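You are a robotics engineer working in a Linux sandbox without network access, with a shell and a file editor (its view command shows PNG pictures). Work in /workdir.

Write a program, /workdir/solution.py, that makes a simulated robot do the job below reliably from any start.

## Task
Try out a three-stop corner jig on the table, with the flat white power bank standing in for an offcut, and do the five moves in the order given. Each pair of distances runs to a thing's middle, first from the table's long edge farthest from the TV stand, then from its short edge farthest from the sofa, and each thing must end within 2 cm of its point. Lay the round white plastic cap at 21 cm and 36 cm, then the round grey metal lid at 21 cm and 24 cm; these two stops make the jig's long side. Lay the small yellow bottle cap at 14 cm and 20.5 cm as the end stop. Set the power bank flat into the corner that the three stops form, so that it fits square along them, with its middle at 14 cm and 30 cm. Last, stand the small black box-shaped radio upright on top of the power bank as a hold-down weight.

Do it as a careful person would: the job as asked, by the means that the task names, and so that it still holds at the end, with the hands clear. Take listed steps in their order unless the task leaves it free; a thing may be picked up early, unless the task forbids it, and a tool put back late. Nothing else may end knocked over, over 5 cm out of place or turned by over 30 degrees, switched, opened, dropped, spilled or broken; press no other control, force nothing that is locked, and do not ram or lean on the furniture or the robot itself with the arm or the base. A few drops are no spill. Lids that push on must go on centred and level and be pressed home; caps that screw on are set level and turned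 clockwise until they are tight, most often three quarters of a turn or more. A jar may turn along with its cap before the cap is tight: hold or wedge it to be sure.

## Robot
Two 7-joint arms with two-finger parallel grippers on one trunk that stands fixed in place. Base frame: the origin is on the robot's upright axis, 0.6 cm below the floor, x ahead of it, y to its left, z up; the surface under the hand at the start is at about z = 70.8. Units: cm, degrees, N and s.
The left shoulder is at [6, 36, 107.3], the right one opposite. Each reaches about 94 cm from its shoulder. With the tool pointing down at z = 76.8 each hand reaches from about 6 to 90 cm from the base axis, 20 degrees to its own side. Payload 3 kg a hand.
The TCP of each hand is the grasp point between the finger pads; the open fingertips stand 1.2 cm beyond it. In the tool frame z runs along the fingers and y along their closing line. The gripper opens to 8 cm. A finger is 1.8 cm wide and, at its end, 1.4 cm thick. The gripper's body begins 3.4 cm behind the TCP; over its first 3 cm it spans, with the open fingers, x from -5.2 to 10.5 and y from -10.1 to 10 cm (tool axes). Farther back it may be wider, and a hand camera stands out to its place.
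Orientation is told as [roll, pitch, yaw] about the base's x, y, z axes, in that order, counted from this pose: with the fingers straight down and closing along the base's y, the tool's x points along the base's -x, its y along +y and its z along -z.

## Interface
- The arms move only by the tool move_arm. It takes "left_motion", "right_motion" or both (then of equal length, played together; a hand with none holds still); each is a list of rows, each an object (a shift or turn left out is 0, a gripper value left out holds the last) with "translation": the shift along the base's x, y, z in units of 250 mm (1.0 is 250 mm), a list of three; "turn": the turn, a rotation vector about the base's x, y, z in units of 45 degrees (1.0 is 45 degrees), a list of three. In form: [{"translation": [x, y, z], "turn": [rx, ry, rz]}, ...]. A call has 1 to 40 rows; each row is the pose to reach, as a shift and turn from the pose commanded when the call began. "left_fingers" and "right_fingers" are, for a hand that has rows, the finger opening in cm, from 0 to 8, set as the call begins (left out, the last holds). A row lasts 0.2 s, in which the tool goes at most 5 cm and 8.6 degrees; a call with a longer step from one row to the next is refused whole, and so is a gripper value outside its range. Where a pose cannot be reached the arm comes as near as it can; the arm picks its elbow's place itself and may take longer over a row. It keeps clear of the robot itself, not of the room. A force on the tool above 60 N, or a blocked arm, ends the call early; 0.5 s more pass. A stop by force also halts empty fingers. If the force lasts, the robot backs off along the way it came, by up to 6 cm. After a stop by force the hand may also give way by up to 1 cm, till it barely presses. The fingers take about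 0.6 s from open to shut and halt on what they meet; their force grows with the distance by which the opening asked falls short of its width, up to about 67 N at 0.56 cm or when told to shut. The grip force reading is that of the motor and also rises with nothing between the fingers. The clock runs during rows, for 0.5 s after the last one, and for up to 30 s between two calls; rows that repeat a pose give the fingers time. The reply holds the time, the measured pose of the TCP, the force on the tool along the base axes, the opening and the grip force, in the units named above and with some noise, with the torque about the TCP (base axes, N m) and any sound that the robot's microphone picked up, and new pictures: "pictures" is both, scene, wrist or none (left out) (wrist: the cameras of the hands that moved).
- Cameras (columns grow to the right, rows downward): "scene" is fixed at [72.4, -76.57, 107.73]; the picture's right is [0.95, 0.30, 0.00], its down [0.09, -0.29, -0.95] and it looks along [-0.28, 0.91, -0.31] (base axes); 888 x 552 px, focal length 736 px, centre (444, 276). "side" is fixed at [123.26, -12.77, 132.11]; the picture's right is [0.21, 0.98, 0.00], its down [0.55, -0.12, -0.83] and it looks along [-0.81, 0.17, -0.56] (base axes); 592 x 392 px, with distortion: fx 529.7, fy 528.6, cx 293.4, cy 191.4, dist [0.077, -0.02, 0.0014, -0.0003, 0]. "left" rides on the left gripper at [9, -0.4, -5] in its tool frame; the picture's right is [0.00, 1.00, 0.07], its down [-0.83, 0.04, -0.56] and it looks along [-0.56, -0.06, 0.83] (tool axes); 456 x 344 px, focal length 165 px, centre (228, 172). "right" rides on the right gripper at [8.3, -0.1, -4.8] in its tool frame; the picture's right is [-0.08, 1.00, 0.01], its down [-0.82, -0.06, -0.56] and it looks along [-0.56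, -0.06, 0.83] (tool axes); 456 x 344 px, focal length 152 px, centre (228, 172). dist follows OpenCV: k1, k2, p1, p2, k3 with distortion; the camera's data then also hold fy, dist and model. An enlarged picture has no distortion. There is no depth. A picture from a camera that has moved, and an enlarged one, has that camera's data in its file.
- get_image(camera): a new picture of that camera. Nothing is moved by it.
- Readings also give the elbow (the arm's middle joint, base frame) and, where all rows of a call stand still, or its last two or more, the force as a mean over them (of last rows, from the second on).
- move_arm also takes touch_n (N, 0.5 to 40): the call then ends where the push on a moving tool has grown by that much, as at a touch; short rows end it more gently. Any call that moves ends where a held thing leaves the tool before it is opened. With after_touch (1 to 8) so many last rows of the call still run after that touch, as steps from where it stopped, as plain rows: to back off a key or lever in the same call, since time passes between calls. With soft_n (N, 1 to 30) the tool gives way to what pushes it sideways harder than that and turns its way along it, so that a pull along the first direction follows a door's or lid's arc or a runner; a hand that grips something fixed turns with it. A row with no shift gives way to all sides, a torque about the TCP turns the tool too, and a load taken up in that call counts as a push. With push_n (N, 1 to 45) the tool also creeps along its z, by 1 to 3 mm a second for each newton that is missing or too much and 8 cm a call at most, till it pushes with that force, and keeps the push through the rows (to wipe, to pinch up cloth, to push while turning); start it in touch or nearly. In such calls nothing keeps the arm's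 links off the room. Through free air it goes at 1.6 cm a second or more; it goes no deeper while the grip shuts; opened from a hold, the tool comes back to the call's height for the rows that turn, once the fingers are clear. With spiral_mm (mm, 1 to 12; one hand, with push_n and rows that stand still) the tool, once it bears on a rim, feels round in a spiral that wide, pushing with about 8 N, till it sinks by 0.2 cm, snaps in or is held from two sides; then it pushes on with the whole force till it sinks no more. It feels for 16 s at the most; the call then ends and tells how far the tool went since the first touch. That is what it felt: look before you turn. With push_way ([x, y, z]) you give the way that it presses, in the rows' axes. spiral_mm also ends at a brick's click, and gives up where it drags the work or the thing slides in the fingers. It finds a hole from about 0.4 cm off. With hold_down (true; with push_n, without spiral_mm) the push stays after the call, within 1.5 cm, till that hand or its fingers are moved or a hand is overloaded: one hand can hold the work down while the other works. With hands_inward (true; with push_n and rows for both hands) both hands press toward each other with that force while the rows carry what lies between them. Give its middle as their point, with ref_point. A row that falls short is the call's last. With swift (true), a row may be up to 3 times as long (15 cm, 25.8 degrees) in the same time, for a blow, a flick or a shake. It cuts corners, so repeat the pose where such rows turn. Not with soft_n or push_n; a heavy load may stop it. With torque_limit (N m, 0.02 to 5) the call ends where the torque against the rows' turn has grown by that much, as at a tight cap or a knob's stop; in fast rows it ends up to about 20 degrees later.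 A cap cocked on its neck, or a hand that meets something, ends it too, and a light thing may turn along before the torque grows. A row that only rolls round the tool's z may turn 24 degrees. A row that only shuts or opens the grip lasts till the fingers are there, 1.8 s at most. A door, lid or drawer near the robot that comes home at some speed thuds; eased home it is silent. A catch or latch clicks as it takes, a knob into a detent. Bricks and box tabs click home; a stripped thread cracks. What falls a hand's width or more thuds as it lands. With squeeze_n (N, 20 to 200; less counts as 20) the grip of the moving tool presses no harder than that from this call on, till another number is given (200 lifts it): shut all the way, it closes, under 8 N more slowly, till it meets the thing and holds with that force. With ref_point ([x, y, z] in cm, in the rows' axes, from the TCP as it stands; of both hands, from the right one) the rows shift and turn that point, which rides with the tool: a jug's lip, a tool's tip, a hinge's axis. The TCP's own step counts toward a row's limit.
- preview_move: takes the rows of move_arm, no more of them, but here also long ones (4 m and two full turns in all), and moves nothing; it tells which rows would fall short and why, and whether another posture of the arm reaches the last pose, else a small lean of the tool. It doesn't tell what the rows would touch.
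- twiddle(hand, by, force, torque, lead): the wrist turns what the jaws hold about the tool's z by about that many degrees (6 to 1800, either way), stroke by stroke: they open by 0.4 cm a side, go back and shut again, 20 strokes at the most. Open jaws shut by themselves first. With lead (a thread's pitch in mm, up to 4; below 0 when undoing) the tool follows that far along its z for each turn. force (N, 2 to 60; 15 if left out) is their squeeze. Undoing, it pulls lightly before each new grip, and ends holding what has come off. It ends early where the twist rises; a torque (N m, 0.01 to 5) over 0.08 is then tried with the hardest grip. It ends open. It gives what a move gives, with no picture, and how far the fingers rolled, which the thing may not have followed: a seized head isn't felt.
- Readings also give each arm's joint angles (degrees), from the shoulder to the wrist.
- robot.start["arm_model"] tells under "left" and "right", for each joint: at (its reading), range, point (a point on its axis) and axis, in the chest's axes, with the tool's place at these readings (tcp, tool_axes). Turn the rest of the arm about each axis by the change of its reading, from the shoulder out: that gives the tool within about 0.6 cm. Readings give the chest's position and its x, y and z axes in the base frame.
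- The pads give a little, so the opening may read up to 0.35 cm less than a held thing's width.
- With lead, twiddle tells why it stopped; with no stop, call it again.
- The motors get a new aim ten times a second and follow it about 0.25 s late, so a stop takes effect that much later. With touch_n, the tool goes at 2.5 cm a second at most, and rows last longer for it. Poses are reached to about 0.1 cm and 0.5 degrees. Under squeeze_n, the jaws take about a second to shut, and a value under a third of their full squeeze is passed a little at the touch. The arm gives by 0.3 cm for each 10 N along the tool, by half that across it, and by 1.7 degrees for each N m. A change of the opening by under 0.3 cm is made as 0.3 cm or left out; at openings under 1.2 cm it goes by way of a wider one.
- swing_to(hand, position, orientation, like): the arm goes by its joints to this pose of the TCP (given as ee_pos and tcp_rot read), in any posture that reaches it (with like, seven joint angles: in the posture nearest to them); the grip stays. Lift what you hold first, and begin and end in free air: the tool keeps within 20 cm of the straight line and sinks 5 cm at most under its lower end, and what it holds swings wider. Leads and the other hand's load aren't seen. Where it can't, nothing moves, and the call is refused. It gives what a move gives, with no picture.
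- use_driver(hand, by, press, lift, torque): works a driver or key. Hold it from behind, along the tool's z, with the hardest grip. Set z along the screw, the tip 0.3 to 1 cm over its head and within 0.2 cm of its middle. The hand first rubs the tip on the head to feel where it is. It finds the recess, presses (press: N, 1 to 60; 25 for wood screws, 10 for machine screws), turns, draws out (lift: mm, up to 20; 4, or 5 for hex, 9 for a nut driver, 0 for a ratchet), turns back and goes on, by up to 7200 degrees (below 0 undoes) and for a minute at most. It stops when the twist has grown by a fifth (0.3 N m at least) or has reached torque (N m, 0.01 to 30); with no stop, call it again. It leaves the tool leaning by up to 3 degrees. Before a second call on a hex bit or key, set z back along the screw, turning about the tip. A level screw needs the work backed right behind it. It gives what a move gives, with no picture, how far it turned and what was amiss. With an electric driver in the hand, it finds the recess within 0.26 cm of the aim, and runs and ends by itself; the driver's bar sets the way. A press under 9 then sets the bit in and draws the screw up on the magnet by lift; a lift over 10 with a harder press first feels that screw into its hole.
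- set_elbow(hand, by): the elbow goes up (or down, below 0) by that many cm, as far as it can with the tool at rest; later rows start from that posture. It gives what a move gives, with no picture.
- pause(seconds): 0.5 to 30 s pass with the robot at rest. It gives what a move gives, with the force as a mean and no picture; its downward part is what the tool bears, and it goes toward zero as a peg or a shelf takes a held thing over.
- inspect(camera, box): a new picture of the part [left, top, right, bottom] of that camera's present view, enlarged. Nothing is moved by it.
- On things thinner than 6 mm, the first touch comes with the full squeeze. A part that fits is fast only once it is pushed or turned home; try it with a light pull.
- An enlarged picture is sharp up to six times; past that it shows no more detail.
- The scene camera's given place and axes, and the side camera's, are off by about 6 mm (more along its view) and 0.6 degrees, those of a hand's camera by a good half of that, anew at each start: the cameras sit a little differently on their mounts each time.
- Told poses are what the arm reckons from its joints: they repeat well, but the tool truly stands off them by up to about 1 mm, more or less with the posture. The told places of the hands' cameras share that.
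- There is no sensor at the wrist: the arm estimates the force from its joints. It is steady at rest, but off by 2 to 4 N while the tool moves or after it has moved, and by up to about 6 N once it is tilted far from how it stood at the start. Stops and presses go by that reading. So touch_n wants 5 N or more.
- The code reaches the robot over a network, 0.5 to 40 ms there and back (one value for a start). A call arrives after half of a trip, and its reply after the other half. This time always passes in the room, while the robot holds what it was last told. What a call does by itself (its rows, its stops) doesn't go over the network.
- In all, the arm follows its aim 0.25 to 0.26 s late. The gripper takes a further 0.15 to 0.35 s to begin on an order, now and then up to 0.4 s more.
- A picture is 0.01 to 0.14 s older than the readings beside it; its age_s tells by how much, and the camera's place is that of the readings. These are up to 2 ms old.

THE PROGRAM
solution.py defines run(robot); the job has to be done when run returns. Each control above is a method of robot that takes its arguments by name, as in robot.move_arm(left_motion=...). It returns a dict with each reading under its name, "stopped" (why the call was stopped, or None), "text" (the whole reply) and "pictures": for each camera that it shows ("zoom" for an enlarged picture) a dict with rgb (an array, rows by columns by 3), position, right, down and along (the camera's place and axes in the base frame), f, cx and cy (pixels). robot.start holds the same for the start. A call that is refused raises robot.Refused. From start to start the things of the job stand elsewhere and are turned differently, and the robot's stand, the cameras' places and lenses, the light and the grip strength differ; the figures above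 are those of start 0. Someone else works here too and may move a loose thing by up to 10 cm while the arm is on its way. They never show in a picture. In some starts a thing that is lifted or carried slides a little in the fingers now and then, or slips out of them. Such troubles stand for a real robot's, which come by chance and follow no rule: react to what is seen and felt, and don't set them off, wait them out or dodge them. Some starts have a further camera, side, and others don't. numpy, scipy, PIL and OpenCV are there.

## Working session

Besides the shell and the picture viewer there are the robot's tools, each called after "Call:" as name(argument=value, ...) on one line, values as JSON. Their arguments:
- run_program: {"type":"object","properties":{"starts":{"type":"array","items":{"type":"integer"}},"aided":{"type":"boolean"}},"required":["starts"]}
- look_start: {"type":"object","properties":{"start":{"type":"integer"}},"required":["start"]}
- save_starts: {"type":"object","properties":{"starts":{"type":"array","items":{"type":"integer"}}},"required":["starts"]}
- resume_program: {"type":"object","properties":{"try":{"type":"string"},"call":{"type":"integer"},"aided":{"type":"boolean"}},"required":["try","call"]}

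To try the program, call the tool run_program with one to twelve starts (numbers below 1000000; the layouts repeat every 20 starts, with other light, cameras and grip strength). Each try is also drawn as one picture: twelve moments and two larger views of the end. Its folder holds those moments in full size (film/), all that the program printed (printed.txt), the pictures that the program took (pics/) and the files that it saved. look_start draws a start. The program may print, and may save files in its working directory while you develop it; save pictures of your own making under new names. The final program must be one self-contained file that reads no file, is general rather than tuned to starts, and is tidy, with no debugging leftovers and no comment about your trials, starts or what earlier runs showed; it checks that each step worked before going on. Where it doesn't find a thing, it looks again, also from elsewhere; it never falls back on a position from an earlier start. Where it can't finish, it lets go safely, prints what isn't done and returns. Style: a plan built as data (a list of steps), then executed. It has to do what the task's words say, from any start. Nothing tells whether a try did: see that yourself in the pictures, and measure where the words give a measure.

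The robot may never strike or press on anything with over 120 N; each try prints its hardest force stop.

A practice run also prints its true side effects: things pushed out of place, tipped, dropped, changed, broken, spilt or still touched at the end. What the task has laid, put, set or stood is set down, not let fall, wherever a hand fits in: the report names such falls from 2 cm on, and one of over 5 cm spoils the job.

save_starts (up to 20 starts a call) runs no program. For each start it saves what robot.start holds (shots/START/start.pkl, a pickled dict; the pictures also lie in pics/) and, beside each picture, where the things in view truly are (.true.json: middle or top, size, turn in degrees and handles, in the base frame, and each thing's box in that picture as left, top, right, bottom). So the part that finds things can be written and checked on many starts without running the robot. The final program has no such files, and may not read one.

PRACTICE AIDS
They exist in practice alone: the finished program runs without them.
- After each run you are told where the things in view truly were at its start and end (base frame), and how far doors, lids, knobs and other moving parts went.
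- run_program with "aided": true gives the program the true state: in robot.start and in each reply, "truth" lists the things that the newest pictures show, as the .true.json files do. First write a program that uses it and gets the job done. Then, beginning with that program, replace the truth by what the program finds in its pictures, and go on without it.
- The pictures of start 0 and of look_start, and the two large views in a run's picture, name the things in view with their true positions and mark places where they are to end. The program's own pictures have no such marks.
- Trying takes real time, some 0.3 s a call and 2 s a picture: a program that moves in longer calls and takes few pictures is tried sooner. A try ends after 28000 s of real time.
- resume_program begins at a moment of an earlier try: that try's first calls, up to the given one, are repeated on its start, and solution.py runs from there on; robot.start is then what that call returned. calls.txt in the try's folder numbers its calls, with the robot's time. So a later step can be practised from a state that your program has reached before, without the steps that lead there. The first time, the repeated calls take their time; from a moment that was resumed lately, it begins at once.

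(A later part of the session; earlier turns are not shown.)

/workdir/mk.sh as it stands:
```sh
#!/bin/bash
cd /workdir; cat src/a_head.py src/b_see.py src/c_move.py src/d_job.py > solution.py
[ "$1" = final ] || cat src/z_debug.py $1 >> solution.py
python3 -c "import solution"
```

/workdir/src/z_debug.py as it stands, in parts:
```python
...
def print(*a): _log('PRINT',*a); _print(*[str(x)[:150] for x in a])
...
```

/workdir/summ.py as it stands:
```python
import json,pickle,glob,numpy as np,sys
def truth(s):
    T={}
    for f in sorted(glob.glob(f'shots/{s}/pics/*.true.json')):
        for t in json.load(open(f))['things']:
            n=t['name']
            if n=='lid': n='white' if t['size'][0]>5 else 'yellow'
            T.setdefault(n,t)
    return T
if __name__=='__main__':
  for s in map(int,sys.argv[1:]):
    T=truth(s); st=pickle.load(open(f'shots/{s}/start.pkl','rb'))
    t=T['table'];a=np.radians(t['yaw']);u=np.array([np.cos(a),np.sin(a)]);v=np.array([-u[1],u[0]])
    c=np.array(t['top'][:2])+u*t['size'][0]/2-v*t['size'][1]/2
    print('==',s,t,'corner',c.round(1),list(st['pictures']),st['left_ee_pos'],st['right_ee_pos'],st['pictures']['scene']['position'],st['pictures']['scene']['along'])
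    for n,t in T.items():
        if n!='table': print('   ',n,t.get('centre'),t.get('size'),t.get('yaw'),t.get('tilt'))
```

```bash
cd /workdir && cat src/b_see.py; cat chk.py; ls -d */ ; ls runs 2>/dev/null | tail -30
```

```text
# ---------------------------------------------------------------- seeing

CELL = 0.25                                 # side of a cell of the level search maps
WORK_AREA = ((-1.0, 0.0), (45.0, 124.0))    # marks between which things are looked for
ROOM_CELLS = grid((20, -68), (96, 78), CELL)
LIKELY = 0.18                               # search score from which a place is worth fitting
SEEN = 0.42                                 # outline match from which a thing counts as seen
MOUNT_PLAY = np.array([0.5, 0.5, 1.0, 0.5, 0.5, 0.5])   # usual error of a camera's place and axes


class View:
    """A hand camera's picture. `mount` corrects the camera's told place and axes."""

    def __init__(self, picture, tcp, tool_axes, opening, mount):
        rgb = picture["rgb"]
        self.f, self.centre = picture["f"], np.array([picture["cx"], picture["cy"]]) - 0.5
        self.position, self.mount = np.array(picture["position"]), mount
        self.axes = np.array([picture[key] for key in ("right", "down", "along")])
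        self.rgb = rgb.astype(np.float32)
        self.log = np.log(self.rgb + 10)
        self.clear = np.zeros(rgb.shape[:2], np.float32)
        self.clear[2:-2, 2:-2] = 1
        parts = [product((-3.2, 3.2), (-10.5, 10.5), (-3.2, -5.0))]
        for side in (-1, 1):
            finger = [(x, y, z) for x in (-1.5, 1.5) for y, z in
                      ((-0.6, 1.8), (2.0, 1.8), (-0.6, -3.4), (3.4, -3.4))]
            parts.append([(x, side * (opening / 2 + y), z) for x, y, z in finger])
        for part in parts:
            pixels = self.project(tcp + np.array(list(part)) @ tool_axes.T)
            cv2.fillConvexPoly(self.clear, cv2.convexHull(pixels.round().astype(np.int32)), 0)

    def project(self, points):
        q = (points - self.position) @ self.axes.T - self.mount[:3]
        q = q @ Rotation.from_rotvec(self.mount[3:], degrees=True).as_matrix()
        return self.f * q[..., :2] / np.maximum(q[..., 2:], 0.05) + self.centre

    def flat(self, cells, z):
        """Log colours of a level grid at height z, and which cells the picture shows."""
        pixels = self.project(at_height(cells, z))
        return sample(self.log, pixels), self.shows(pixels)

    def shows(self, pixels):
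        """Which pixels are in the picture and not covered by the hand."""
        u, v = np.moveaxis(pixels.round().astype(int), -1, 0)
        return self.clear[v.clip(0, len(self.clear) - 1), u.clip(0, len(self.clear.T) - 1)] > 0

    def silhouette(self, thing):
        """The thing's outline in the picture, and the points of its skin that make it."""
        skin = thing.skin()
        pixels = self.project(skin)
        hull = cv2.convexHull(pixels.astype(np.float32), returnPoints=False).ravel()
        return pixels[hull], skin[hull]

    def table_colour(self, table):
        colours, shown = self.flat(table.place(grid((2, 2), (26, 120), 1.0)), table.z)
        return np.median(colours[shown] if shown.any() else self.log.reshape(-1, 3), axis=0)


def sample(image, pixels):
    return cv2.remap(image, pixels.astype(np.float32), None, cv2.INTER_LINEAR,
                     borderMode=cv2.BORDER_REPLICATE)


def slopes(image, blur):
    """Smoothed gradients along an image's first and second axis."""
    smooth = cv2.GaussianBlur(image, (0, 0), blur)
    return cv2.Sobel(smooth, -1, 0, 1) / 8, cv2.Sobel(smooth, -1, 1, 0) / 8


def pooled(views, cells, z, measure):
    """Mean over the views of a measure of the level plane at z; steep views count for more."""
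    total, weights = 0.0, 0.0
    for view in views:
        colours, shown = view.flat(cells, z)
        rays = at_height(cells, z) - view.position
        weight = ndimage.binary_erosion(shown, iterations=2, border_value=1)
        weight = (weight * rays[..., 2] ** 2 / (rays ** 2).sum(axis=-1))[..., None]
        total, weights = total + weight * measure(view, colours), weights + weight
    return (total / (weights + 0.02 * len(views))).astype(np.float32)


def edge_field(colours):
    """Strength of edges (0 to 1) times cosine and sine of twice their heading, and alone."""
    gx, gy = (g / CELL for g in slopes(colours, 0.8))
    xx, yy, xy = (g.mean(axis=-1) for g in (gx * gx, gy * gy, gx * gy))
    return np.stack([xx - yy, 2 * xy, xx + yy], axis=-1) / (xx + yy + 0.15 ** 2)[..., None]


def tint_field(tint, colours):
    """How well (0 to 1) log colours, taken against the table's, match a tint."""
    red, green, blue = np.moveaxis(colours, -1, 0)
    if tint == "yellow":
        return np.clip((np.minimum(red, green + 0.15) - np.maximum(blue, -0.8) - 0.3) / 0.3, 0, 1)
    grey = np.clip((0.5 - np.ptp(colours, axis=-1)) / 0.2, 0, 1)
    if tint == "dark":
        return grey * np.clip((-0.2 - green) / 0.4, 0, 1)
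    return grey * np.clip((green + 1.0) / 0.3, 0, 1)


def open_cells(cells, table, others, margin):
    """Which cells lie in the work area and clear of other things."""
    marks = table.marks(cells)
    free = ((marks > WORK_AREA[0]) & (marks < WORK_AREA[1])).all(axis=-1)
    for other in others:
        free &= other.distance(cells) > margin
    return free


def search(shape, views, table, z, cells, allowed):
    """The likeliest place of a shape whose foot is at height z, by its top's edges and tint."""
    def measure(view, colours):
        tint = tint_field(shape.tint, colours - view.table_colour(table))
        return np.dstack([edge_field(colours), tint])

    field = cv2.split(pooled(views, cells, z + shape.height - shape.bevel / 2, measure))
    half = int(np.hypot(shape.length, shape.width) / 2 / CELL) + 3
    patch = (grid((0, 0), (2 * half + 1,) * 2, 1) - half) * CELL
    best, best_score = None, -np.inf
    for yaw in [0] if shape.is_round else range(-90, 90, 4):
        model = Thing(shape, np.zeros(2), z, yaw)
        depth = model.distance(patch)
        nx, ny = np.gradient(depth, CELL)
        rim, inner = np.exp(-(depth / 0.2) ** 2), depth < -0.9
        rim, inner = rim / rim.sum(), inner / inner.sum()
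        kernels = rim * (nx * nx - ny * ny), rim * 2 * nx * ny, inner, inner
        cosine, sine, rough, tint = (cv2.filter2D(f, -1, k, borderType=cv2.BORDER_CONSTANT)
                                     for f, k in zip(field, kernels))
        plain = {"pale": -0.7 * rough, "clear": 0.0}.get(shape.tint, 0.3)
        score = np.where(allowed, (cosine + sine + plain) * tint, -1)
        if score.max() > best_score:
            best_score = score.max()
            best = replace(model, xy=cells.reshape(-1, 2)[score.argmax()])
    return best, float(best_score)


def align(subject, outlines, reach, swing, swell):
    """Shift and turn a thing or the table so that its outlines lie on edges in the pictures.

    Each outline is a view, points in space and the outline's normals in the picture. The
    search spans `reach` cm, `swing` degrees and `swell` pixels of the outline's size.
    Gives the moved subject and how well (0 to 1) it then matches.
    """
    span, fine = 14, 4
    offsets = np.arange(-span * fine, span * fine + 1) / fine
    profiles, rates = [], []
    for view, points, normals in outlines:
        pixels = view.project(points)
        shown = view.shows(pixels)
        if shown.sum() < 25:
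            continue
        points, pixels, normals = points[shown], pixels[shown], normals[shown]
        lines = pixels[:, None] + offsets[:, None] * normals[:, None]
        gv, gu = (sample(g, lines) for g in slopes(view.log, 0.7))
        nu, nv = normals.T[..., None, None]
        across = np.linalg.norm(gu * nu + gv * nv, axis=-1)
        edge = np.maximum(across - 0.7 * np.linalg.norm(gu * nv - gv * nu, axis=-1), 0)
        profiles.append(edge / (ndimage.maximum_filter1d(edge, 8 * fine, axis=1) + 0.02))
        spin = np.radians(at_height(turned(points[:, :2] - subject.xy, 90), 0))
        rate = [((view.project(points + 0.01 * move) - pixels) * normals).sum(axis=1) / 0.01
                for move in (*np.eye(3)[:2], spin)]
        rates.append(np.array(rate + [np.ones(len(points))]))
    if not profiles:
        return subject, 0.0
    profiles, rates = np.concatenate(profiles), np.concatenate(rates, axis=1)
    change, spans = np.zeros(4), np.array([reach, reach, swing, swell], float)
    for counts in ((15, 15, 7, 3), (7, 7, 7, 3), (5, 5, 5, 3)):
        axes = [np.linspace(-s, s, n) if s else [0.0] for s, n in zip(spans, counts)]
        moves = change + np.array(list(product(*axes)))
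        columns = np.clip(np.rint((moves @ rates + span) * fine).astype(int), 0, len(offsets) - 1)
        scores = profiles[np.arange(len(profiles)), columns].mean(axis=1)
        change, spans = moves[scores.argmax()], spans * 1.5 / np.array(counts)
    return replace(subject, xy=subject.xy + change[:2], yaw=subject.yaw + change[2]), scores.max()


def refine(thing, views, others=(), swell=0.8):
    """Fit a thing's silhouette to the pictures, leaving out what taller things hide."""
    for reach, swing in ((0.8, 4.0), (0.2, 1.0)):
        outlines = []
        for view in views:
            pixels, skin = view.silhouette(thing)
            pixels, normals, points = resampled(pixels, 90, skin)
            hidden = np.zeros_like(view.clear)
            for other in others:
                if other.top > thing.top + 3:
                    outline = view.silhouette(other)[0]
                    cv2.fillConvexPoly(hidden, outline.round().astype(np.int32), 1)
            shown = sample(hidden, pixels[None])[0] == 0
            outlines.append((view, points[shown], normals[shown]))
        thing, match = align(thing, outlines, reach, 0 if thing.shape.is_round else swing, swell)
    return thing, match


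def fit_size(thing, views):
    """The thing at the size, within some percent of its usual one, that the pictures show."""
    fits = []
    for change in np.arange(-0.075, 0.08, 0.015):
        sized = replace(thing, shape=thing.shape.scaled(1 + change))
        sized, match = refine(sized, views, swell=0.2)
        fits.append((match - 0.3 * abs(change), sized))
    return max(fits, key=lambda fit: fit[0])[1]


def find_table(views, z):
    """The table's near right corner: two straight dark-to-pale edges at a right angle."""
    def brightening(view, colours):
        g = np.dstack(slopes(colours[..., 2], 0.8))
        return g * np.abs(g) / ((g ** 2).sum(axis=-1, keepdims=True) + 0.08 ** 2)

    low, cell = np.array([10.0, -90.0]), 0.5
    field = pooled(views, grid(low, (100, 60), cell), z, brightening)
    marks = grid((15, -85), (95, 45), cell)
    found = []
    for yaw in np.arange(-20, 20.1, 0.5):
        along = turned(sample(field, (turned(marks, yaw) - low)[..., ::-1] / cell), -yaw)
        long_edge = along[:90, 90:, 0].mean(axis=1)
        i = long_edge.argmax()
        short_edge = along[i + 6:i + 50, :120, 1].mean(axis=0)
        j = short_edge.argmax()
        found.append((3 * long_edge[i] + short_edge[j], Table(turned(marks[i, j], yaw), z, yaw)))
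    table = max(found, key=lambda pair: pair[0])[1]
    edges = np.array([(0, b) for b in range(3, 100)] + [(a, 0) for a in np.arange(3, 27, 0.4)])
    points = at_height(table.place(edges), z)
    ahead = at_height(table.place(edges * 1.001), z)
    outlines = []
    for view in views:
        sides = view.project(ahead) - view.project(points)
        outlines.append((view, points, turned(sides / np.linalg.norm(sides, axis=1)[:, None], 90)))
    return align(table, outlines, 0.8, 0.6, 0)


def yellow_spot(view, cap):
    """The middle of the yellow blob where the cap should show, if it is whole in the picture."""
    outline = view.silhouette(cap)[0]
    middle, area = centroid(outline)
    if not view.shows(middle + 1.4 * (outline - middle)).all():
        return None
    window = middle + grid((-1, -1), (1, 1), 0.01) * 1.5 * np.sqrt(area)
    red, green, blue = np.moveaxis(sample(view.rgb, window), -1, 0)
    yellow = (red + green - 2 * blue) / (red + green + 20)
    blobs, count = ndimage.label(yellow > np.percentile(yellow, [40, 94]).mean())
    if not count:
        return None
    blob = blobs == 1 + np.bincount(blobs.ravel())[1:].argmax()
    return window[blob].mean(axis=0) if 0.7 < 9 * blob.mean() < 1.3 else None


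def centroid(polygon):
    m = cv2.moments(polygon.astype(np.float32))
    return np.array([m["m10"], m["m01"]]) / max(m["m00"], 1e-6), m["m00"]


def fit_mount(views, cap):
    """Set one camera's mount so that its views agree on the yellow cap; tell whether they do."""
    def misses(guess):
        mount[:] = guess[:6]
        moved = replace(cap, xy=guess[6:])
        return np.array([centroid(view.silhouette(moved)[0])[0] - spot for view, spot in spots])

    def residuals(guess):
        return np.concatenate([misses(guess).ravel() / 0.3, guess[:6] / MOUNT_PLAY])

    mount = views[0].mount
    spots = [(view, spot) for view in views if (spot := yellow_spot(view, cap)) is not None]
    while len(spots) >= 5:
        fit = optimize.least_squares(residuals, np.concatenate([np.zeros(6), cap.xy]),
                                     jac=lambda x: optimize.approx_fprime(x, residuals, 0.01))
        errors = np.linalg.norm(misses(fit.x), axis=1)
        if errors.max() < 0.6 and (np.abs(mount) < 3 * MOUNT_PLAY).all():
            return True
        del spots[errors.argmax()]
    mount[:] = 0
    return False


class Clutter:
    """The low, coloured things on the table (sponge, cloth, trays) as one obstacle."""

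    def __init__(self, views, table, things):
        def coloured(view, colours):
            return np.ptp(colours - view.table_colour(table), axis=-1, keepdims=True) > 0.28

        taken = pooled(views, ROOM_CELLS, table.z + 2, coloured)[..., 0] > 0.55
        taken &= open_cells(ROOM_CELLS, table, things, 1)
        taken &= (table.marks(ROOM_CELLS) > 3).all(axis=-1)
        self.taken = ndimage.binary_opening(taken, iterations=2)
        outside, inside = (ndimage.distance_transform_edt(m) for m in (~self.taken, self.taken))
        self.gaps, self.top = (outside - inside) * CELL, table.z + 3.3

    def distance(self, xy):
        index = np.moveaxis((xy - ROOM_CELLS[0, 0]) / CELL, -1, 0)
        return ndimage.map_coordinates(self.gaps, index, order=1, mode="nearest")


def find_glasses(views, table, clutter, things):
    """The drinking glasses that stand among the clutter, found by their rims."""
    depth = table.marks(ROOM_CELLS)[..., 0]
    front = np.percentile(depth[clutter.taken], 15) if clutter.taken.any() else 0
    allowed = open_cells(ROOM_CELLS, table, [clutter, *things], 2.5) & (depth > front)
    glasses = []
    while len(glasses) < 4:
        glass, score = search(GLASS, views, table, table.z, ROOM_CELLS, allowed)
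        if score < 0.12:
            break
        glasses.append(glass)
        allowed &= glass.distance(ROOM_CELLS) > 3
    return glasses


import sys,numpy as np
from summ import truth
# lines: start  white x y z  lid x y z  yellow x y z  bank x y z yaw  radio x y z
for l in sys.stdin:
    a=list(map(float,l.split()))
    if not a: continue
    s=int(a[0]); t=truth(s%20)['table']; y=np.radians(t['yaw']); u=np.array([np.cos(y),np.sin(y)]); v=np.array([-u[1],u[0]])
    c=np.array(t['top'][:2])+u*t['size'][0]/2-v*t['size'][1]/2
    P=[a[1:4],a[4:7],a[7:10],a[10:13],a[14:17]]
    e=[np.linalg.norm(np.array(p[:2])-(c+m[0]*v-m[1]*u)) for p,m in zip(P,[(21,36),(21,24),(14,20.5),(14,30)])]
    print(s,'off',np.round(e,1),'bank twist',round((a[13]-t['yaw'])%180-90),'radio-bank',round(np.linalg.norm(np.subtract(P[4],P[3])[:2]),1),'heights',np.round([p[2]-t['top'][2] for p in P],1))
pics/
runs/
shots/
src/
src_v1/
src_v2/
start0/
v/
020_start63357
020_start7731
020_start78778
020_start85199
021_start120400
021_start233821
021_start347642
021_start451063
021_start568284
021_start674505
021_start782926
021_start893147
021_start905368
021_start917589
022_start120400
023_start120400
024_start120400
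025_start120400
026_start120400
027_start120400
028_start11000
028_start110189
028_start22021
028_start33042
028_start44063
028_start55084
028_start66105
028_start77126
028_start88147
028_start99168
```

```bash
cd /workdir && ls runs/028_start55084 runs/028_start22021; cat runs/028_start55084/printed.txt; cut -c1-170 runs/028_start55084/calls.txt | tail -130
```

```text
runs/028_start22021:
calls.txt
film
film.png
pics
printed.txt
solution.py

runs/028_start55084:
calls.txt
film
film.png
pics
printed.txt
solution.py
96 164.5 s move_arm
97 169.2 s move_arm
98 171.8 s move_arm
99 171.8 s get_image
100 174.4 s move_arm
101 177.0 s move_arm
102 182.1 s move_arm
103 183.2 s move_arm
104 187.2 s move_arm
105 188.9 s move_arm
106 191.9 s move_arm
107 193.6 s move_arm
108 194.6 s move_arm
109 194.6 s get_image
110 196.3 s move_arm
111 196.4 s get_image
112 198.4 s move_arm
113 198.4 s get_image
114 203.2 s move_arm
115 207.9 s move_arm
116 210.3 s move_arm
117 210.3 s get_image
118 213.0 s move_arm
119 215.5 s move_arm
120 220.4 s move_arm
121 224.4 s move_arm
122 226.4 s move_arm
123 229.3 s move_arm
124 231.2 s move_arm
125 232.2 s move_arm
126 232.2 s get_image
127 234.0 s move_arm
128 234.0 s get_image
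129 237.6 s move_arm
130 237.7 s get_image
131 242.6 s move_arm
132 245.1 s move_arm
133 245.2 s get_image
134 249.6 s move_arm
135 251.5 s move_arm
136 254.2 s move_arm
137 258.1 s move_arm
138 260.0 s move_arm
139 261.8 s move_arm
140 261.8 s get_image
141 265.4 s move_arm
142 268.2 s move_arm
143 272.9 s move_arm
144 277.7 s move_arm
145 281.0 s move_arm
146 281.1 s get_image
147 286.1 s move_arm
148 288.4 s move_arm
149 290.2 s move_arm
150 292.5 s move_arm
151 292.6 s get_image
152 293.8 s move_arm
153 296.3 s move_arm
154 296.3 s get_image
155 301.3 s move_arm
156 306.1 s move_arm
157 308.2 s move_arm
158 308.2 s get_image
159 311.1 s move_arm
160 313.0 s move_arm
161 318.2 s move_arm
162 323.0 s move_arm
163 327.2 s move_arm
164 327.2 s get_image
165 328.7 s move_arm
166 331.6 s move_arm
167 333.4 s move_arm
168 335.3 s move_arm
169 335.4 s get_image
170 340.4 s move_arm
171 342.6 s move_arm
172 342.6 s get_image
173 343.6 s move_arm
174 343.6 s get_image
175 348.4 s move_arm
176 353.2 s move_arm
177 355.5 s move_arm
178 355.5 s get_image
179 358.2 s move_arm
180 360.8 s move_arm
181 362.1 s move_arm
182 366.1 s move_arm
183 366.2 s get_image
184 367.6 s move_arm
185 370.2 s move_arm
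186 372.1 s move_arm
187 375.1 s move_arm
188 377.0 s move_arm
189 378.0 s move_arm
190 378.0 s get_image
191 379.8 s move_arm
192 379.8 s get_image
193 383.2 s move_arm
194 383.3 s get_image
195 388.2 s move_arm
196 390.7 s move_arm
197 390.8 s get_image
198 395.1 s move_arm
199 397.1 s move_arm
200 400.7 s move_arm
201 404.0 s move_arm
202 404.1 s get_image
203 406.4 s move_arm
204 409.4 s move_arm
205 411.3 s move_arm
206 413.1 s move_arm
207 413.2 s get_image
208 416.3 s move_arm
209 416.3 s get_image
210 418.9 s move_arm
211 418.9 s get_image
212 421.1 s move_arm
213 421.1 s get_image
214 423.0 s move_arm
215 423.0 s get_image
216 425.0 s move_arm
217 427.9 s move_arm
218 427.9 s get_image
219 429.7 s move_arm
220 429.7 s get_image
221 431.9 s move_arm
222 431.9 s get_image
223 433.7 s move_arm
224 433.7 s get_image
225 443.3 s move_arm
```

```bash
cd /workdir && cat src/z_debug.py; cat lib.py; cat summ.py | head -40; cat ed.py
```

```text
import pickle as _pk, time as _tm, traceback as _tb
np.set_printoptions(precision=2, suppress=True, linewidth=200)
_LOG=[]; _V=[]; _T={}; _S={'t':0,'n':0}
def _f(x):
    if isinstance(x,Thing): return f"<{x.shape.name} {x.xy} z{x.z:.2f} y{x.yaw:.1f}>"
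    if isinstance(x,Table): return f"<table {x.xy} z{x.z:.2f} y{x.yaw:.2f}>"
    if isinstance(x,(Shape,)): return x.name
    if isinstance(x,Step): return x.shape.name
    if isinstance(x,Arm): return x.side
    if isinstance(x,View): return f"v{x.n}"
    if isinstance(x,Job): return ''
    if isinstance(x,np.ndarray): return str(x) if x.size<9 else f"a{x.shape}"
    if isinstance(x,(list,tuple)): return '('+' '.join(_f(a) for a in (x if len(x)<9 else [x[0],'..',x[-1]]))+')'
    if isinstance(x,(float,np.floating)): return f"{x:.2f}"
    return str(x)[:200]
def _log(*a): _LOG.append(f"{_S['t']:.0f}s #{_S['n']} "+' '.join(map(str,a)))
def _wrap(owner,name,nargs=3,pre=False):
    fn=owner[name] if isinstance(owner,dict) else getattr(owner,name)
    def w(*a,**k):
        if pre: _log('>>',name,_f(a[:nargs]))
        r=fn(*a,**k)
        if not pre: _log(name,_f(a[:nargs]),'->',_f(r))
        return r
    if isinstance(owner,dict): owner[name]=w
    else: setattr(owner,name,w)
for _n,_k in (('search',2),('refine',0),('find_table',1),('fit_mount',2),('best_grasp',2),('offset_in_jaws',2)): _wrap(globals(),_n,_k)
for _n in ('advance','carry','survey','recover'): _wrap(Job,_n,3,True)
_wrap(Job,'touch_table'); _wrap(Job,'blocker'); _wrap(Job,'grasp_room'); _wrap(Job,'is_hemmed_in'); _wrap(Job,'slide_clear',3,True)
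_route=carry_route
def carry_route(*a):
    r=_route(*a); _log('route',len(r),'max lift',round(r[:,2].max()-a[1][2],1),a[4].marks(r[::8,:2]).round().astype(int).tolist()); return r
_look=Arm.look
def _l(self,*a,**k):
    v=_look(self,*a,**k); v.n=len(_V)
    _V.append(dict(hand=self.side,pic=_S['pic'],pos=self.reading('ee_pos'),rot=self.reading('tcp_rot'),width=self.reading('grip_width'),truth=dict(_T),mount=self.mount,tag='',call=_S['n'])); return v
Arm.look=_l
_mv=Arm.move
def _m(self,*p,**k):
    r=_mv(self,*p,**k); _log('  move',self.side,p[-1],k,'err',(self.pose-p[-1]),'F',self.reading('ft_force'),'w',self.reading('grip_width'),self.reading('gripper_force'),(r or '')[:110]); return r
Arm.move=_m
_wrap(Arm,'grip')
class _R:
    def __init__(s,r): s._r=r; s.start=r.start; s.Refused=r.Refused
    def __getattr__(s,n):
        fn=getattr(s._r,n)
        def w(**k):
            o=fn(**k); _S['n']+=1; _S['t']=o.get('time',_S['t'])
            for p in o.get('pictures',{}).values(): _S['pic']=p
            for l in o['text'].split('\n'):
                if 'sound' in l or 'heard' in l: _log('SOUND',l)
            for t in o.get('truth',[]):
                m=t['name']
                if m=='lid': m='white' if max(t['size'])>5 else 'yellow'
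                if m in('white','yellow','small tin lid','power bank','small radio') and (m not in _T or np.abs(np.subtract(_T[m]['centre'],t['centre'])).max()>0.15 or t['tilt']!=_T[m]['tilt']): _log('   TRUE',m,t['centre'],t['yaw'],t['tilt'])
                _T[m]=t
            return o
        return w
_run=run; _print=print; _init=Job.__init__
def _i(self,*r): _init(self,*r); _S['job']=self
Job.__init__=_i
def print(*a): _log('PRINT',*a); _print(*[str(x)[:150] for x in a])
def run(robot):
    t0=_tm.process_time()
    try: _run(_R(robot))
    except Exception: _log(_tb.format_exc()); _print(_tb.format_exc()[-600:])
    j=_S['job']
    _log('END',_f(j.table),[a.mount for a in j.arms],[(s.name,j.table.marks(t.xy)) for s,t in j.things.items()],'cpu',round(_tm.process_time()-t0))
    open('log.txt','w').write('\n'.join(_LOG)+'\n')
    for v in _V: v['pic']={k:x for k,x in v['pic'].items() if k!='rgb'}
    _pk.dump(_V,open('views.pkl','wb'))
import pickle,sys,time,glob
exec(open('src/a_head.py').read()+open('src/b_see.py').read())
from mont import mont
np.set_printoptions(precision=2,suppress=True,linewidth=200)
N={'white':WHITE_CAP,'small tin lid':GREY_LID,'yellow':YELLOW_CAP,'power bank':POWER_BANK,'small radio':RADIO}
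def err(t,T,n):
    return np.r_[t.xy-T[n]['centre'][:2], [] if t.shape.is_round else wrapped(t.yaw-T[n]['yaw']-(90 if n=='power bank' else 0),180)]
def true(T,n): return Thing(N[n],np.array(T[n]['centre'][:2]),T[n]['foot_top_z'][0],T[n]['yaw']+(90 if n=='power bank' else 0))
def load(s,run='003'):
    o=pickle.load(open(f'runs/{run}_start{s}/out.pkl','rb')); T=o[-1]['truth']
    M={h:np.zeros(6) for h in('left','right')}
    for v in o: v['v']=View(v['pic'],np.array(v['pos']),Rotation.from_euler('xyz',v['rot'],degrees=True).as_matrix()*[-1,1,-1],v['width'],M[v['hand']])
    return o,T,M
def loadrun(d):
    d='runs/'+d; o=pickle.load(open(d+'/views.pkl','rb'))
    fs=sorted([f for f in glob.glob(d+'/pics/*.png') if '/000_' not in f],key=lambda f:int(f.split('/')[-1].split('_')[0]))
    for v,f in zip(o,fs): v['file']=f
    return o
def mkview(v):
    v['pic']['rgb']=cv2.imread(v['file'])[...,::-1]
    return View(v['pic'],np.array(v['pos']),Rotation.from_euler('xyz',v['rot'],degrees=True).as_matrix()*[-1,1,-1],v['width'],v['mount'])
def draw(view,things,k=1):
    im=cv2.resize(view.rgb[...,::-1].astype(np.uint8),None,fx=k,fy=k)
    for t,c in zip(things,[(0,0,255),(0,255,0),(255,0,0)]*3):
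        for q in resampled(view.silhouette(t)[0],50)[0]: cv2.circle(im,tuple(np.rint((q+.5)*k-.5).astype(int)),1,c,-1)
    return im
import json,pickle,glob,numpy as np,sys
def truth(s):
    T={}
    for f in sorted(glob.glob(f'shots/{s}/pics/*.true.json')):
        for t in json.load(open(f))['things']:
            n=t['name']
            if n=='lid': n='white' if t['size'][0]>5 else 'yellow'
            T.setdefault(n,t)
    return T
if __name__=='__main__':
  for s in map(int,sys.argv[1:]):
    T=truth(s); st=pickle.load(open(f'shots/{s}/start.pkl','rb'))
    t=T['table'];a=np.radians(t['yaw']);u=np.array([np.cos(a),np.sin(a)]);v=np.array([-u[1],u[0]])
    c=np.array(t['top'][:2])+u*t['size'][0]/2-v*t['size'][1]/2
    print('==',s,t,'corner',c.round(1),list(st['pictures']),st['left_ee_pos'],st['right_ee_pos'],st['pictures']['scene']['position'],st['pictures']['scene']['along'])
    for n,t in T.items():
        if n!='table': print('   ',n,t.get('centre'),t.get('size'),t.get('yaw'),t.get('tilt'))
def ed(f,*pairs):
    s=open('src/'+f).read()
    for a,b in zip(pairs[::2],pairs[1::2]):
        assert s.count(a)==1,(s.count(a),a)
        s=s.replace(a,b)
    open('src/'+f,'w').write(s)
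```

```bash
cd /workdir && cp solution.py /tmp/final_c0ea.py && cp -r src /tmp/src_c0ea && awk '{printf "%s:%s:%s ", $1,$2,substr($4,1,1)}' runs/028_start22021/calls.txt | fold -w 200; echo; ls runs/028_start22021/pics | grep png | tr '\n' ' '; echo; ls runs/028_start55084/pics | grep png | tr '\n' ' '
cat > solution.py <<'E'
def run(robot):
    for cam in ("scene","left","right"):
        r=robot.get_image(camera=cam)
        for t in r.get("truth",[]):
            if t['name'] in ('lid','small tin lid','power bank','small radio'):
                print(cam,t['name'],t['centre'],t['yaw'],t['tilt'])
E
```

```text
1:3.0:m 2:4.5:m 3:4.5:g 4:6.3:m 5:6.3:g 6:8.4:m 7:8.4:g 8:10.3:m 9:10.3:g 10:12.2:m 11:15.1:m 12:15.1:g 13:16.8:m 14:16.8:g 15:18.9:m 16:18.9:g 17:20.8:m 18:20.8:g 19:29.3:m 20:32.1:m 21:33.4:m 22:38.
1:m 23:42.0:m 24:42.9:m 25:45.2:m 26:46.1:m 27:48.0:m 28:49.5:m 29:49.5:g 30:51.0:m 31:51.0:g 32:53.5:m 33:53.5:g 34:54.8:m 35:54.8:g 36:56.1:m 37:56.2:g 38:58.7:m 39:58.7:g 40:60.2:m 41:60.2:g 42:64.
8:m 43:68.6:m 44:68.6:g 45:70.1:m 46:70.1:g 47:72.7:m 48:72.7:g 49:74.1:m 50:74.1:g 51:75.4:m 52:75.4:g 53:77.9:m 54:77.9:g 55:79.4:m 56:79.4:g 57:84.3:m 58:87.3:m 59:87.3:g 60:89.0:m 61:89.0:g 62:91.
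2:m 63:91.2:g 64:93.1:m 65:93.1:g 66:95.0:m 67:97.9:m 68:97.9:g 69:99.6:m 70:99.6:g 71:101.7:m 72:101.7:g 73:103.6:m 74:103.6:g 75:114.0:m 76:117.6:m 77:117.6:g 78:122.3:m 79:127.0:m 80:128.3:m 81:128
.3:g 82:132.0:m 83:135.1:m 84:138.5:m 85:142.1:m 86:143.8:m 87:146.7:m 88:148.4:m 89:149.5:m 90:149.5:g 91:151.0:m 92:151.0:g 93:153.1:m 94:153.1:g 95:157.9:m 96:162.6:m 97:164.9:m 98:164.9:g 99:167.5
:m 100:170.6:m 101:175.7:m 102:177.0:m 103:181.2:m 104:182.9:m 105:185.8:m 106:187.7:m 107:188.6:m 108:188.6:g 109:190.3:m 110:190.3:g 111:192.5:m 112:192.5:g 113:197.2:m 114:201.9:m 115:204.2:m 116:2
04.2:g 117:206.8:m 118:209.7:m 119:214.1:m 120:218.0:m 121:219.7:m 122:222.6:m 123:224.5:m 124:225.4:m 125:225.4:g 126:227.2:m 127:227.2:g 128:229.8:m 129:233.2:m 130:233.2:g 131:238.2:m 132:242.9:m 1
33:245.2:m 134:245.2:g 135:247.9:m 136:250.0:m 137:255.2:m 138:259.1:m 139:263.8:m 140:267.6:m 141:267.6:g 142:269.0:m 143:272.2:m 144:274.1:m 145:276.0:m 146:276.0:g 147:280.6:m 148:284.9:m 149:284.9
:g 150:289.8:m 151:292.3:m 152:292.3:g 153:296.6:m 154:298.9:m 155:304.0:m 156:305.8:m 157:309.2:m 158:309.2:g 159:311.4:m 160:313.9:m 161:315.6:m 162:317.3:m 163:317.3:g 164:320.4:m 165:320.4:g 166:3
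22.1:m 167:322.1:g 168:324.2:m 169:324.2:g 170:325.9:m 171:325.9:g 172:328.0:m 173:331.0:m 174:331.1:g 175:332.8:m 176:332.8:g 177:334.9:m 178:334.9:g 179:336.7:m 180:336.7:g 181:346.8:m 182:349.8:m 1
83:349.8:g 184:354.7:m 185:357.2:m 186:357.2:g 187:361.5:m 188:363.6:m 189:367.8:m 190:372.5:m 191:374.6:m 192:376.3:m 193:378.0:m 194:378.0:g 195:380.1:m 196:380.1:g 197:381.3:m 198:381.3:g 199:386.2
:m 200:390.9:m 201:393.0:m 202:393.0:g 203:395.7:m 204:397.8:m 205:399.0:m 206:403.3:m 207:403.3:g 208:404.7:m 209:407.6:m 210:409.6:m 211:411.6:m 212:411.6:g 213:413.5:m 214:413.5:g 215:418.4:m 216:4
20.9:m 217:420.9:g 218:425.2:m 219:427.6:m 220:429.8:m 221:433.7:m 222:433.7:g 223:435.9:m 224:438.7:m 225:440.6:m 226:442.3:m 227:442.3:g 228:445.4:m 229:445.4:g 230:447.1:m 231:447.1:g 232:449.2:m 2
33:449.2:g 234:450.9:m 235:450.9:g 236:452.9:m 237:455.8:m 238:455.8:g 239:457.5:m 240:457.5:g 241:459.6:m 242:459.6:g 243:461.3:m 244:461.3:g 245:471.1:m 
000_left.png 000_right.png 000_scene.png 000_side.png 003_right.png 006_right.png 008_right.png 010_right.png 014_left.png 016_left.png 019_left.png 021_left.png 035_right.png 038_right.png 040_right.png 042_right.png 045_right.png 047_right.png 049_right.png 053_left.png 056_left.png 058_left.png 060_left.png 063_left.png 065_left.png 067_left.png 071_right.png 073_right.png 076_right.png 078_right.png 082_left.png 084_left.png 086_left.png 089_left.png 093_right.png 098_right.png 109_right.png 112_right.png 114_right.png 119_right.png 131_right.png 133_right.png 135_right.png 140_right.png 151_right.png 153_right.png 156_left.png 161_left.png 169_left.png 175_left.png 179_right.png 182_right.png 189_right.png 194_right.png 197_right.png 199_right.png 201_right.png 203_right.png 206_left.png 208_left.png 210_left.png 212_left.png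 216_right.png 219_right.png 228_right.png 230_right.png 232_right.png 237_right.png 242_right.png 248_right.png 250_right.png 253_right.png 259_right.png 264_right.png 266_right.png 268_right.png 270_right.png 272_right.png 275_left.png 278_left.png 280_left.png 282_left.png 
000_left.png 000_right.png 000_scene.png 000_side.png 004_right.png 006_right.png 008_right.png 011_right.png 015_left.png 017_left.png 019_left.png 022_left.png 037_right.png 039_right.png 042_right.png 044_right.png 046_right.png 049_right.png 051_right.png 055_left.png 058_left.png 060_left.png 062_left.png 065_left.png 067_left.png 069_left.png 074_right.png 077_right.png 079_right.png 081_right.png 085_left.png 087_left.png 090_left.png 092_left.png 096_right.png 101_right.png 113_right.png 115_right.png 117_right.png 122_right.png 134_right.png 136_right.png 139_right.png 144_right.png 154_right.png 156_right.png 159_right.png 162_right.png 170_right.png 178_left.png 183_left.png 187_left.png 191_left.png 198_left.png 204_left.png 207_right.png 209_right.png 214_right.png 219_right.png 227_right.png 229_right.png 231_right.png 234_right.png 240_right.png 245_right.png 248_right.png 250_right.png 252_right.png 254_right.png 257_left.png 259_left.png 261_left.png 263_left.png 
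```

Call:
resume_program(try="028_start55084", call=174, aided=true)

```text
start 55084: the program ran to its end; ended at 344 s after 3 calls; force stops 0; side effects: none; picture: runs/029_start55084/film.png
truly, at the start (base frame, cm): lid middle [59.4, -9.4, 71.3], turned -44.0 degrees; table top [81.4, 0.2, 69.8], turned -95.0 degrees; small tin lid middle [46.5, -8.1, 70.5], turned -52.0 degrees; lid middle [49.5, -16.1, 70.5], turned -50.0 degrees; power bank middle [61.4, 20.8, 70.6], turned -10.0 degrees; small radio middle [52.2, 6.5, 75.3], turned 107.0 degrees; dimpled glass middle [73.5, -4.7, 74.1], turned -133.0 degrees; tray middle [85.0, 15.8, 70.8], turned -96.0 degrees; dimpled glass middle [86.9, -4.9, 74.1], turned -155.0 degrees; dimpled glass middle [75.3, -15.4, 74.1], turned -90.0 degrees; dimpled glass middle [86.5, -14.9, 74.1], turned -80.0 degrees; dimpled glass middle [97.0, -4.9, 74.1], turned -80.0 degrees; sponge middle [68.3, -23.2, 71.4]
truly, at the end (base frame, cm): lid middle [54.6, -23.4, 71.3], turned -21.0 degrees; table top [81.4, 0.2, 69.8], turned -95.0 degrees; small tin lid middle [53.2, -35.6, 70.5], turned -52.0 degrees; lid middle [46.1, -38.0, 70.5], turned -80.0 degrees; power bank middle [47.0, -28.8, 70.6], turned -6.0 degrees; small radio middle [59.7, -1.8, 75.3], turned 85.0 degrees; sponge middle [68.3, -23.2, 71.4]; dish cloth middle [76.2, -44.5, 69.9], its own corners [[58.9, -58.4, 69.9], [89.1, -61.6, 69.9], [92.8, -31.4, 69.9], [62.7, -28.3, 69.9]], 100% lying open; dimpled glass middle [75.3, -15.4, 74.1], turned -90.0 degrees; teaspoon middle [82.2, -28.4, 70.5], turned -6.0 degrees; dimpled glass middle [73.5, -4.7, 74.1], turned -133.0 degrees; dimpled glass middle [86.5, -14.9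, 74.1], turned -80.0 degrees; dimpled glass middle [93.7, -23.1, 74.1], turned -130.0 degrees
scene lid [54.6, -23.4, 71.3] -21.0 0
scene small tin lid [53.2, -35.6, 70.5] -52.0 0
scene lid [46.1, -38.0, 70.5] -80.0 0
scene power bank [47.0, -28.8, 70.6] -6.0 0
scene small radio [59.7, -1.8, 75.3] 85.0 0
left lid [54.6, -23.4, 71.3] -21.0 0
left small tin lid [53.2, -35.6, 70.5] -52.0 0
left lid [46.1, -38.0, 70.5] -80.0 0
left power bank [47.0, -28.8, 70.6] -6.0 0
left small radio [59.7, -1.8, 75.3] 85.0 0
right lid [54.6, -23.4, 71.3] -21.0 0
right small tin lid [53.2, -35.6, 70.5] -52.0 0
right lid [46.1, -38.0, 70.5] -80.0 0
right power bank [47.0, -28.8, 70.6] -6.0 0
right small radio [59.7, -1.8, 75.3] 85.0 0
```

```bash
cd /workdir && echo "55084 54.6 -23.4 71.3 53.2 -35.6 70.5 46.1 -38.0 70.5 47.0 -28.8 70.6 -6 59.7 -1.8 75.3" | python3 chk.py; cat runs/028_start55084/pics/204_left.json | head -40; cat mont.py
```

```text
55084 off [0.2 0.5 0.5 0.3] bank twist -1 radio-bank 29.8 heights [1.5 0.7 0.7 0.8 5.5]
{"position": [48.05, -19.4, 92.01], "right": [0.9899, -0.1319, -0.0518], "down": [-0.0785, -0.8148, 0.5745], "along": [-0.1179, -0.5646, -0.8169], "f": 174.8, "cx": 228.0, "cy": 172.0, "age_s": 0.038}import cv2,numpy as np,sys
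def mont(files,out,cols,scale=1.0):
    ims=[cv2.imread(f) if isinstance(f,str) else f for f in files]
    ims=[cv2.resize(i,None,fx=scale,fy=scale,interpolation=cv2.INTER_AREA) for i in ims if i is not None]
    h=max(i.shape[0] for i in ims);w=max(i.shape[1] for i in ims)
    rows=(len(ims)+cols-1)//cols
    M=np.zeros((rows*h,cols*w,3),np.uint8)
    for k,i in enumerate(ims): M[k//cols*h:k//cols*h+i.shape[0],k%cols*w:k%cols*w+i.shape[1]]=i
    cv2.imwrite(out,M)
if __name__=='__main__': mont(sys.argv[4:],sys.argv[1],int(sys.argv[2]),float(sys.argv[3]))
```

Call:
resume_program(try="028_start22021", call=180, aided=true)

```text
start 22021: the program ran to its end; ended at 337 s after 3 calls; force stops 0; side effects: none; picture: runs/030_start22021/film.png
truly, at the start (base frame, cm): lid middle [64.3, -3.1, 71.9], turned -75.0 degrees; table top [86.9, 6.3, 70.4], turned -95.0 degrees; small tin lid middle [51.7, -0.9, 71.1], turned -109.0 degrees; lid middle [53.3, -9.5, 71.1], turned -101.0 degrees; power bank middle [59.7, 24.0, 71.2], turned -19.0 degrees; small radio middle [45.3, 23.4, 75.9], turned -64.0 degrees; dimpled glass middle [82.0, 2.4, 74.7], turned -105.0 degrees; sponge middle [73.4, -16.4, 72.0]; dimpled glass middle [81.6, -8.4, 74.7], turned -80.0 degrees; tray middle [90.4, 21.9, 71.4], turned -95.0 degrees; dimpled glass middle [92.5, 1.2, 74.7], turned -155.0 degrees
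truly, at the end (base frame, cm): lid middle [60.3, -17.5, 71.9], turned -75.0 degrees; table top [86.9, 6.3, 70.4], turned -95.0 degrees; small tin lid middle [59.2, -29.5, 71.1], turned -109.0 degrees; lid middle [52.1, -32.1, 71.1], turned -101.0 degrees; power bank middle [52.8, -22.9, 71.2], turned -5.0 degrees; small radio middle [53.0, -23.0, 77.5], turned -95.0 degrees
scene lid [60.3, -17.5, 71.9] -75.0 0
scene small tin lid [59.2, -29.5, 71.1] -109.0 0
scene lid [52.1, -32.1, 71.1] -101.0 0
scene power bank [52.8, -22.9, 71.2] -5.0 0
scene small radio [53.0, -23.0, 77.5] -95.0 0
left lid [60.3, -17.5, 71.9] -75.0 0
left small tin lid [59.2, -29.5, 71.1] -109.0 0
left lid [52.1, -32.1, 71.1] -101.0 0
left power bank [52.8, -22.9, 71.2] -5.0 0
left small radio [53.0, -23.0, 77.5] -95.0 0
right lid [60.3, -17.5, 71.9] -75.0 0
right small tin lid [59.2, -29.5, 71.1] -109.0 0
right lid [52.1, -32.1, 71.1] -101.0 0
right power bank [52.8, -22.9, 71.2] -5.0 0
right small radio [53.0, -23.0, 77.5] -95.0 0
```

```bash
cd /workdir && ./mk.sh final && md5sum solution.py && echo "22021 60.3 -17.5 71.9 59.2 -29.5 71.1 52.1 -32.1 71.1 52.8 -22.9 71.2 -5 53.0 -23.0 77.5" | python3 chk.py; python3 mont.py v/a.png 4 1.0 runs/028_start22021/pics/{197_right,199_right,201_right,203_right,206_left,208_left,210_left,212_left}.png runs/028_start55084/pics/{204_left,207_right,209_right}.png
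```

```text
c0eabd2efa8386ab27b355f2e86cb0df  solution.py
22021 off [0.1 0.  0.3 0.1] bank twist 0 radio-bank 0.2 heights [1.5 0.7 0.7 0.8 7.1]
```

View /workdir/v/a.png

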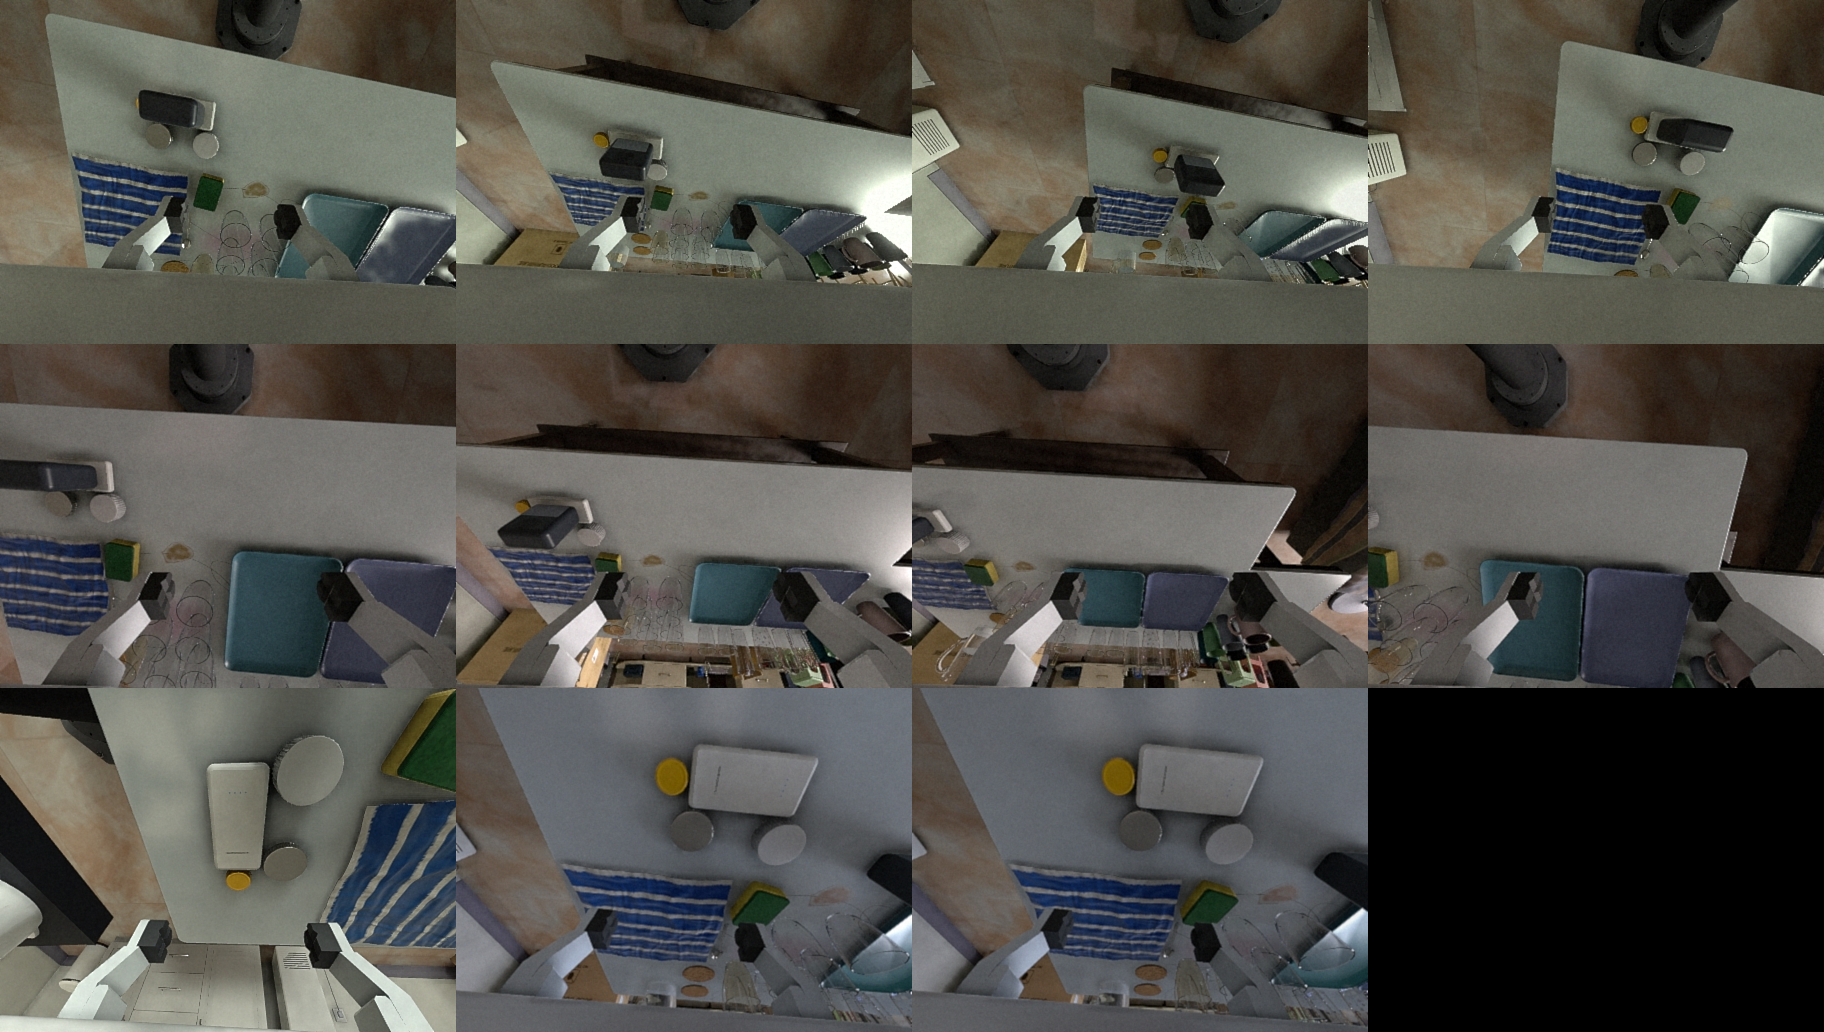

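```bash
cd /workdir && ./mk.sh && md5sum solution.py
```

```text
d4d28855d85d27e71970dbdc8adecc10  solution.py
```

Call:
run_program(starts=[22021,55084], aided=true)

```text
start 22021: the program ran to its end; ended at 348 s after 181 calls; force stops 0; side effects: none; picture: runs/031_start22021/film.png
truly, at the start (base frame, cm): lid middle [64.3, -3.1, 71.9], turned -75.0 degrees; table top [86.9, 6.3, 70.4], turned -95.0 degrees; small tin lid middle [51.7, -0.9, 71.1], turned -109.0 degrees; lid middle [53.3, -9.5, 71.1], turned -101.0 degrees; power bank middle [59.7, 24.0, 71.2], turned -19.0 degrees; small radio middle [45.3, 23.4, 75.9], turned -64.0 degrees; dimpled glass middle [82.0, 2.4, 74.7], turned -105.0 degrees; sponge middle [73.4, -16.4, 72.0]; dimpled glass middle [81.6, -8.4, 74.7], turned -80.0 degrees; tray middle [90.4, 21.9, 71.4], turned -95.0 degrees; dimpled glass middle [92.5, 1.2, 74.7], turned -155.0 degrees
truly, at the end (base frame, cm): lid middle [60.3, -17.5, 71.9], turned -75.0 degrees; table top [86.9, 6.3, 70.4], turned -95.0 degrees; small tin lid middle [59.2, -29.7, 71.1], turned -109.0 degrees; lid middle [52.2, -32.2, 71.1], turned -102.0 degrees; power bank middle [52.8, -22.9, 71.2], turned -5.0 degrees; small radio middle [52.9, -23.1, 77.5], turned -95.0 degrees

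start 55084: the program ran to its end; ended at 373 s after 192 calls; force stops 0; side effects: none; picture: runs/031_start55084/film.png
truly, at the start (base frame, cm): lid middle [59.4, -9.4, 71.3], turned -44.0 degrees; table top [81.4, 0.2, 69.8], turned -95.0 degrees; small tin lid middle [46.5, -8.1, 70.5], turned -52.0 degrees; lid middle [49.5, -16.1, 70.5], turned -50.0 degrees; power bank middle [61.4, 20.8, 70.6], turned -10.0 degrees; small radio middle [52.2, 6.5, 75.3], turned 107.0 degrees; dimpled glass middle [73.5, -4.7, 74.1], turned -133.0 degrees; tray middle [85.0, 15.8, 70.8], turned -96.0 degrees; dimpled glass middle [86.9, -4.9, 74.1], turned -155.0 degrees; dimpled glass middle [75.3, -15.4, 74.1], turned -90.0 degrees; dimpled glass middle [86.5, -14.9, 74.1], turned -80.0 degrees; dimpled glass middle [97.0, -4.9, 74.1], turned -80.0 degrees; sponge middle [68.3, -23.2, 71.4]
truly, at the end (base frame, cm): lid middle [54.5, -23.3, 71.3], turned -28.0 degrees; table top [81.4, 0.2, 69.8], turned -95.0 degrees; small tin lid middle [53.3, -35.6, 70.5], turned -52.0 degrees; lid middle [46.2, -37.9, 70.5], turned -80.0 degrees; power bank middle [47.1, -28.7, 70.6], turned -6.0 degrees; small radio middle [47.2, -28.6, 76.9], turned 84.0 degrees
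```

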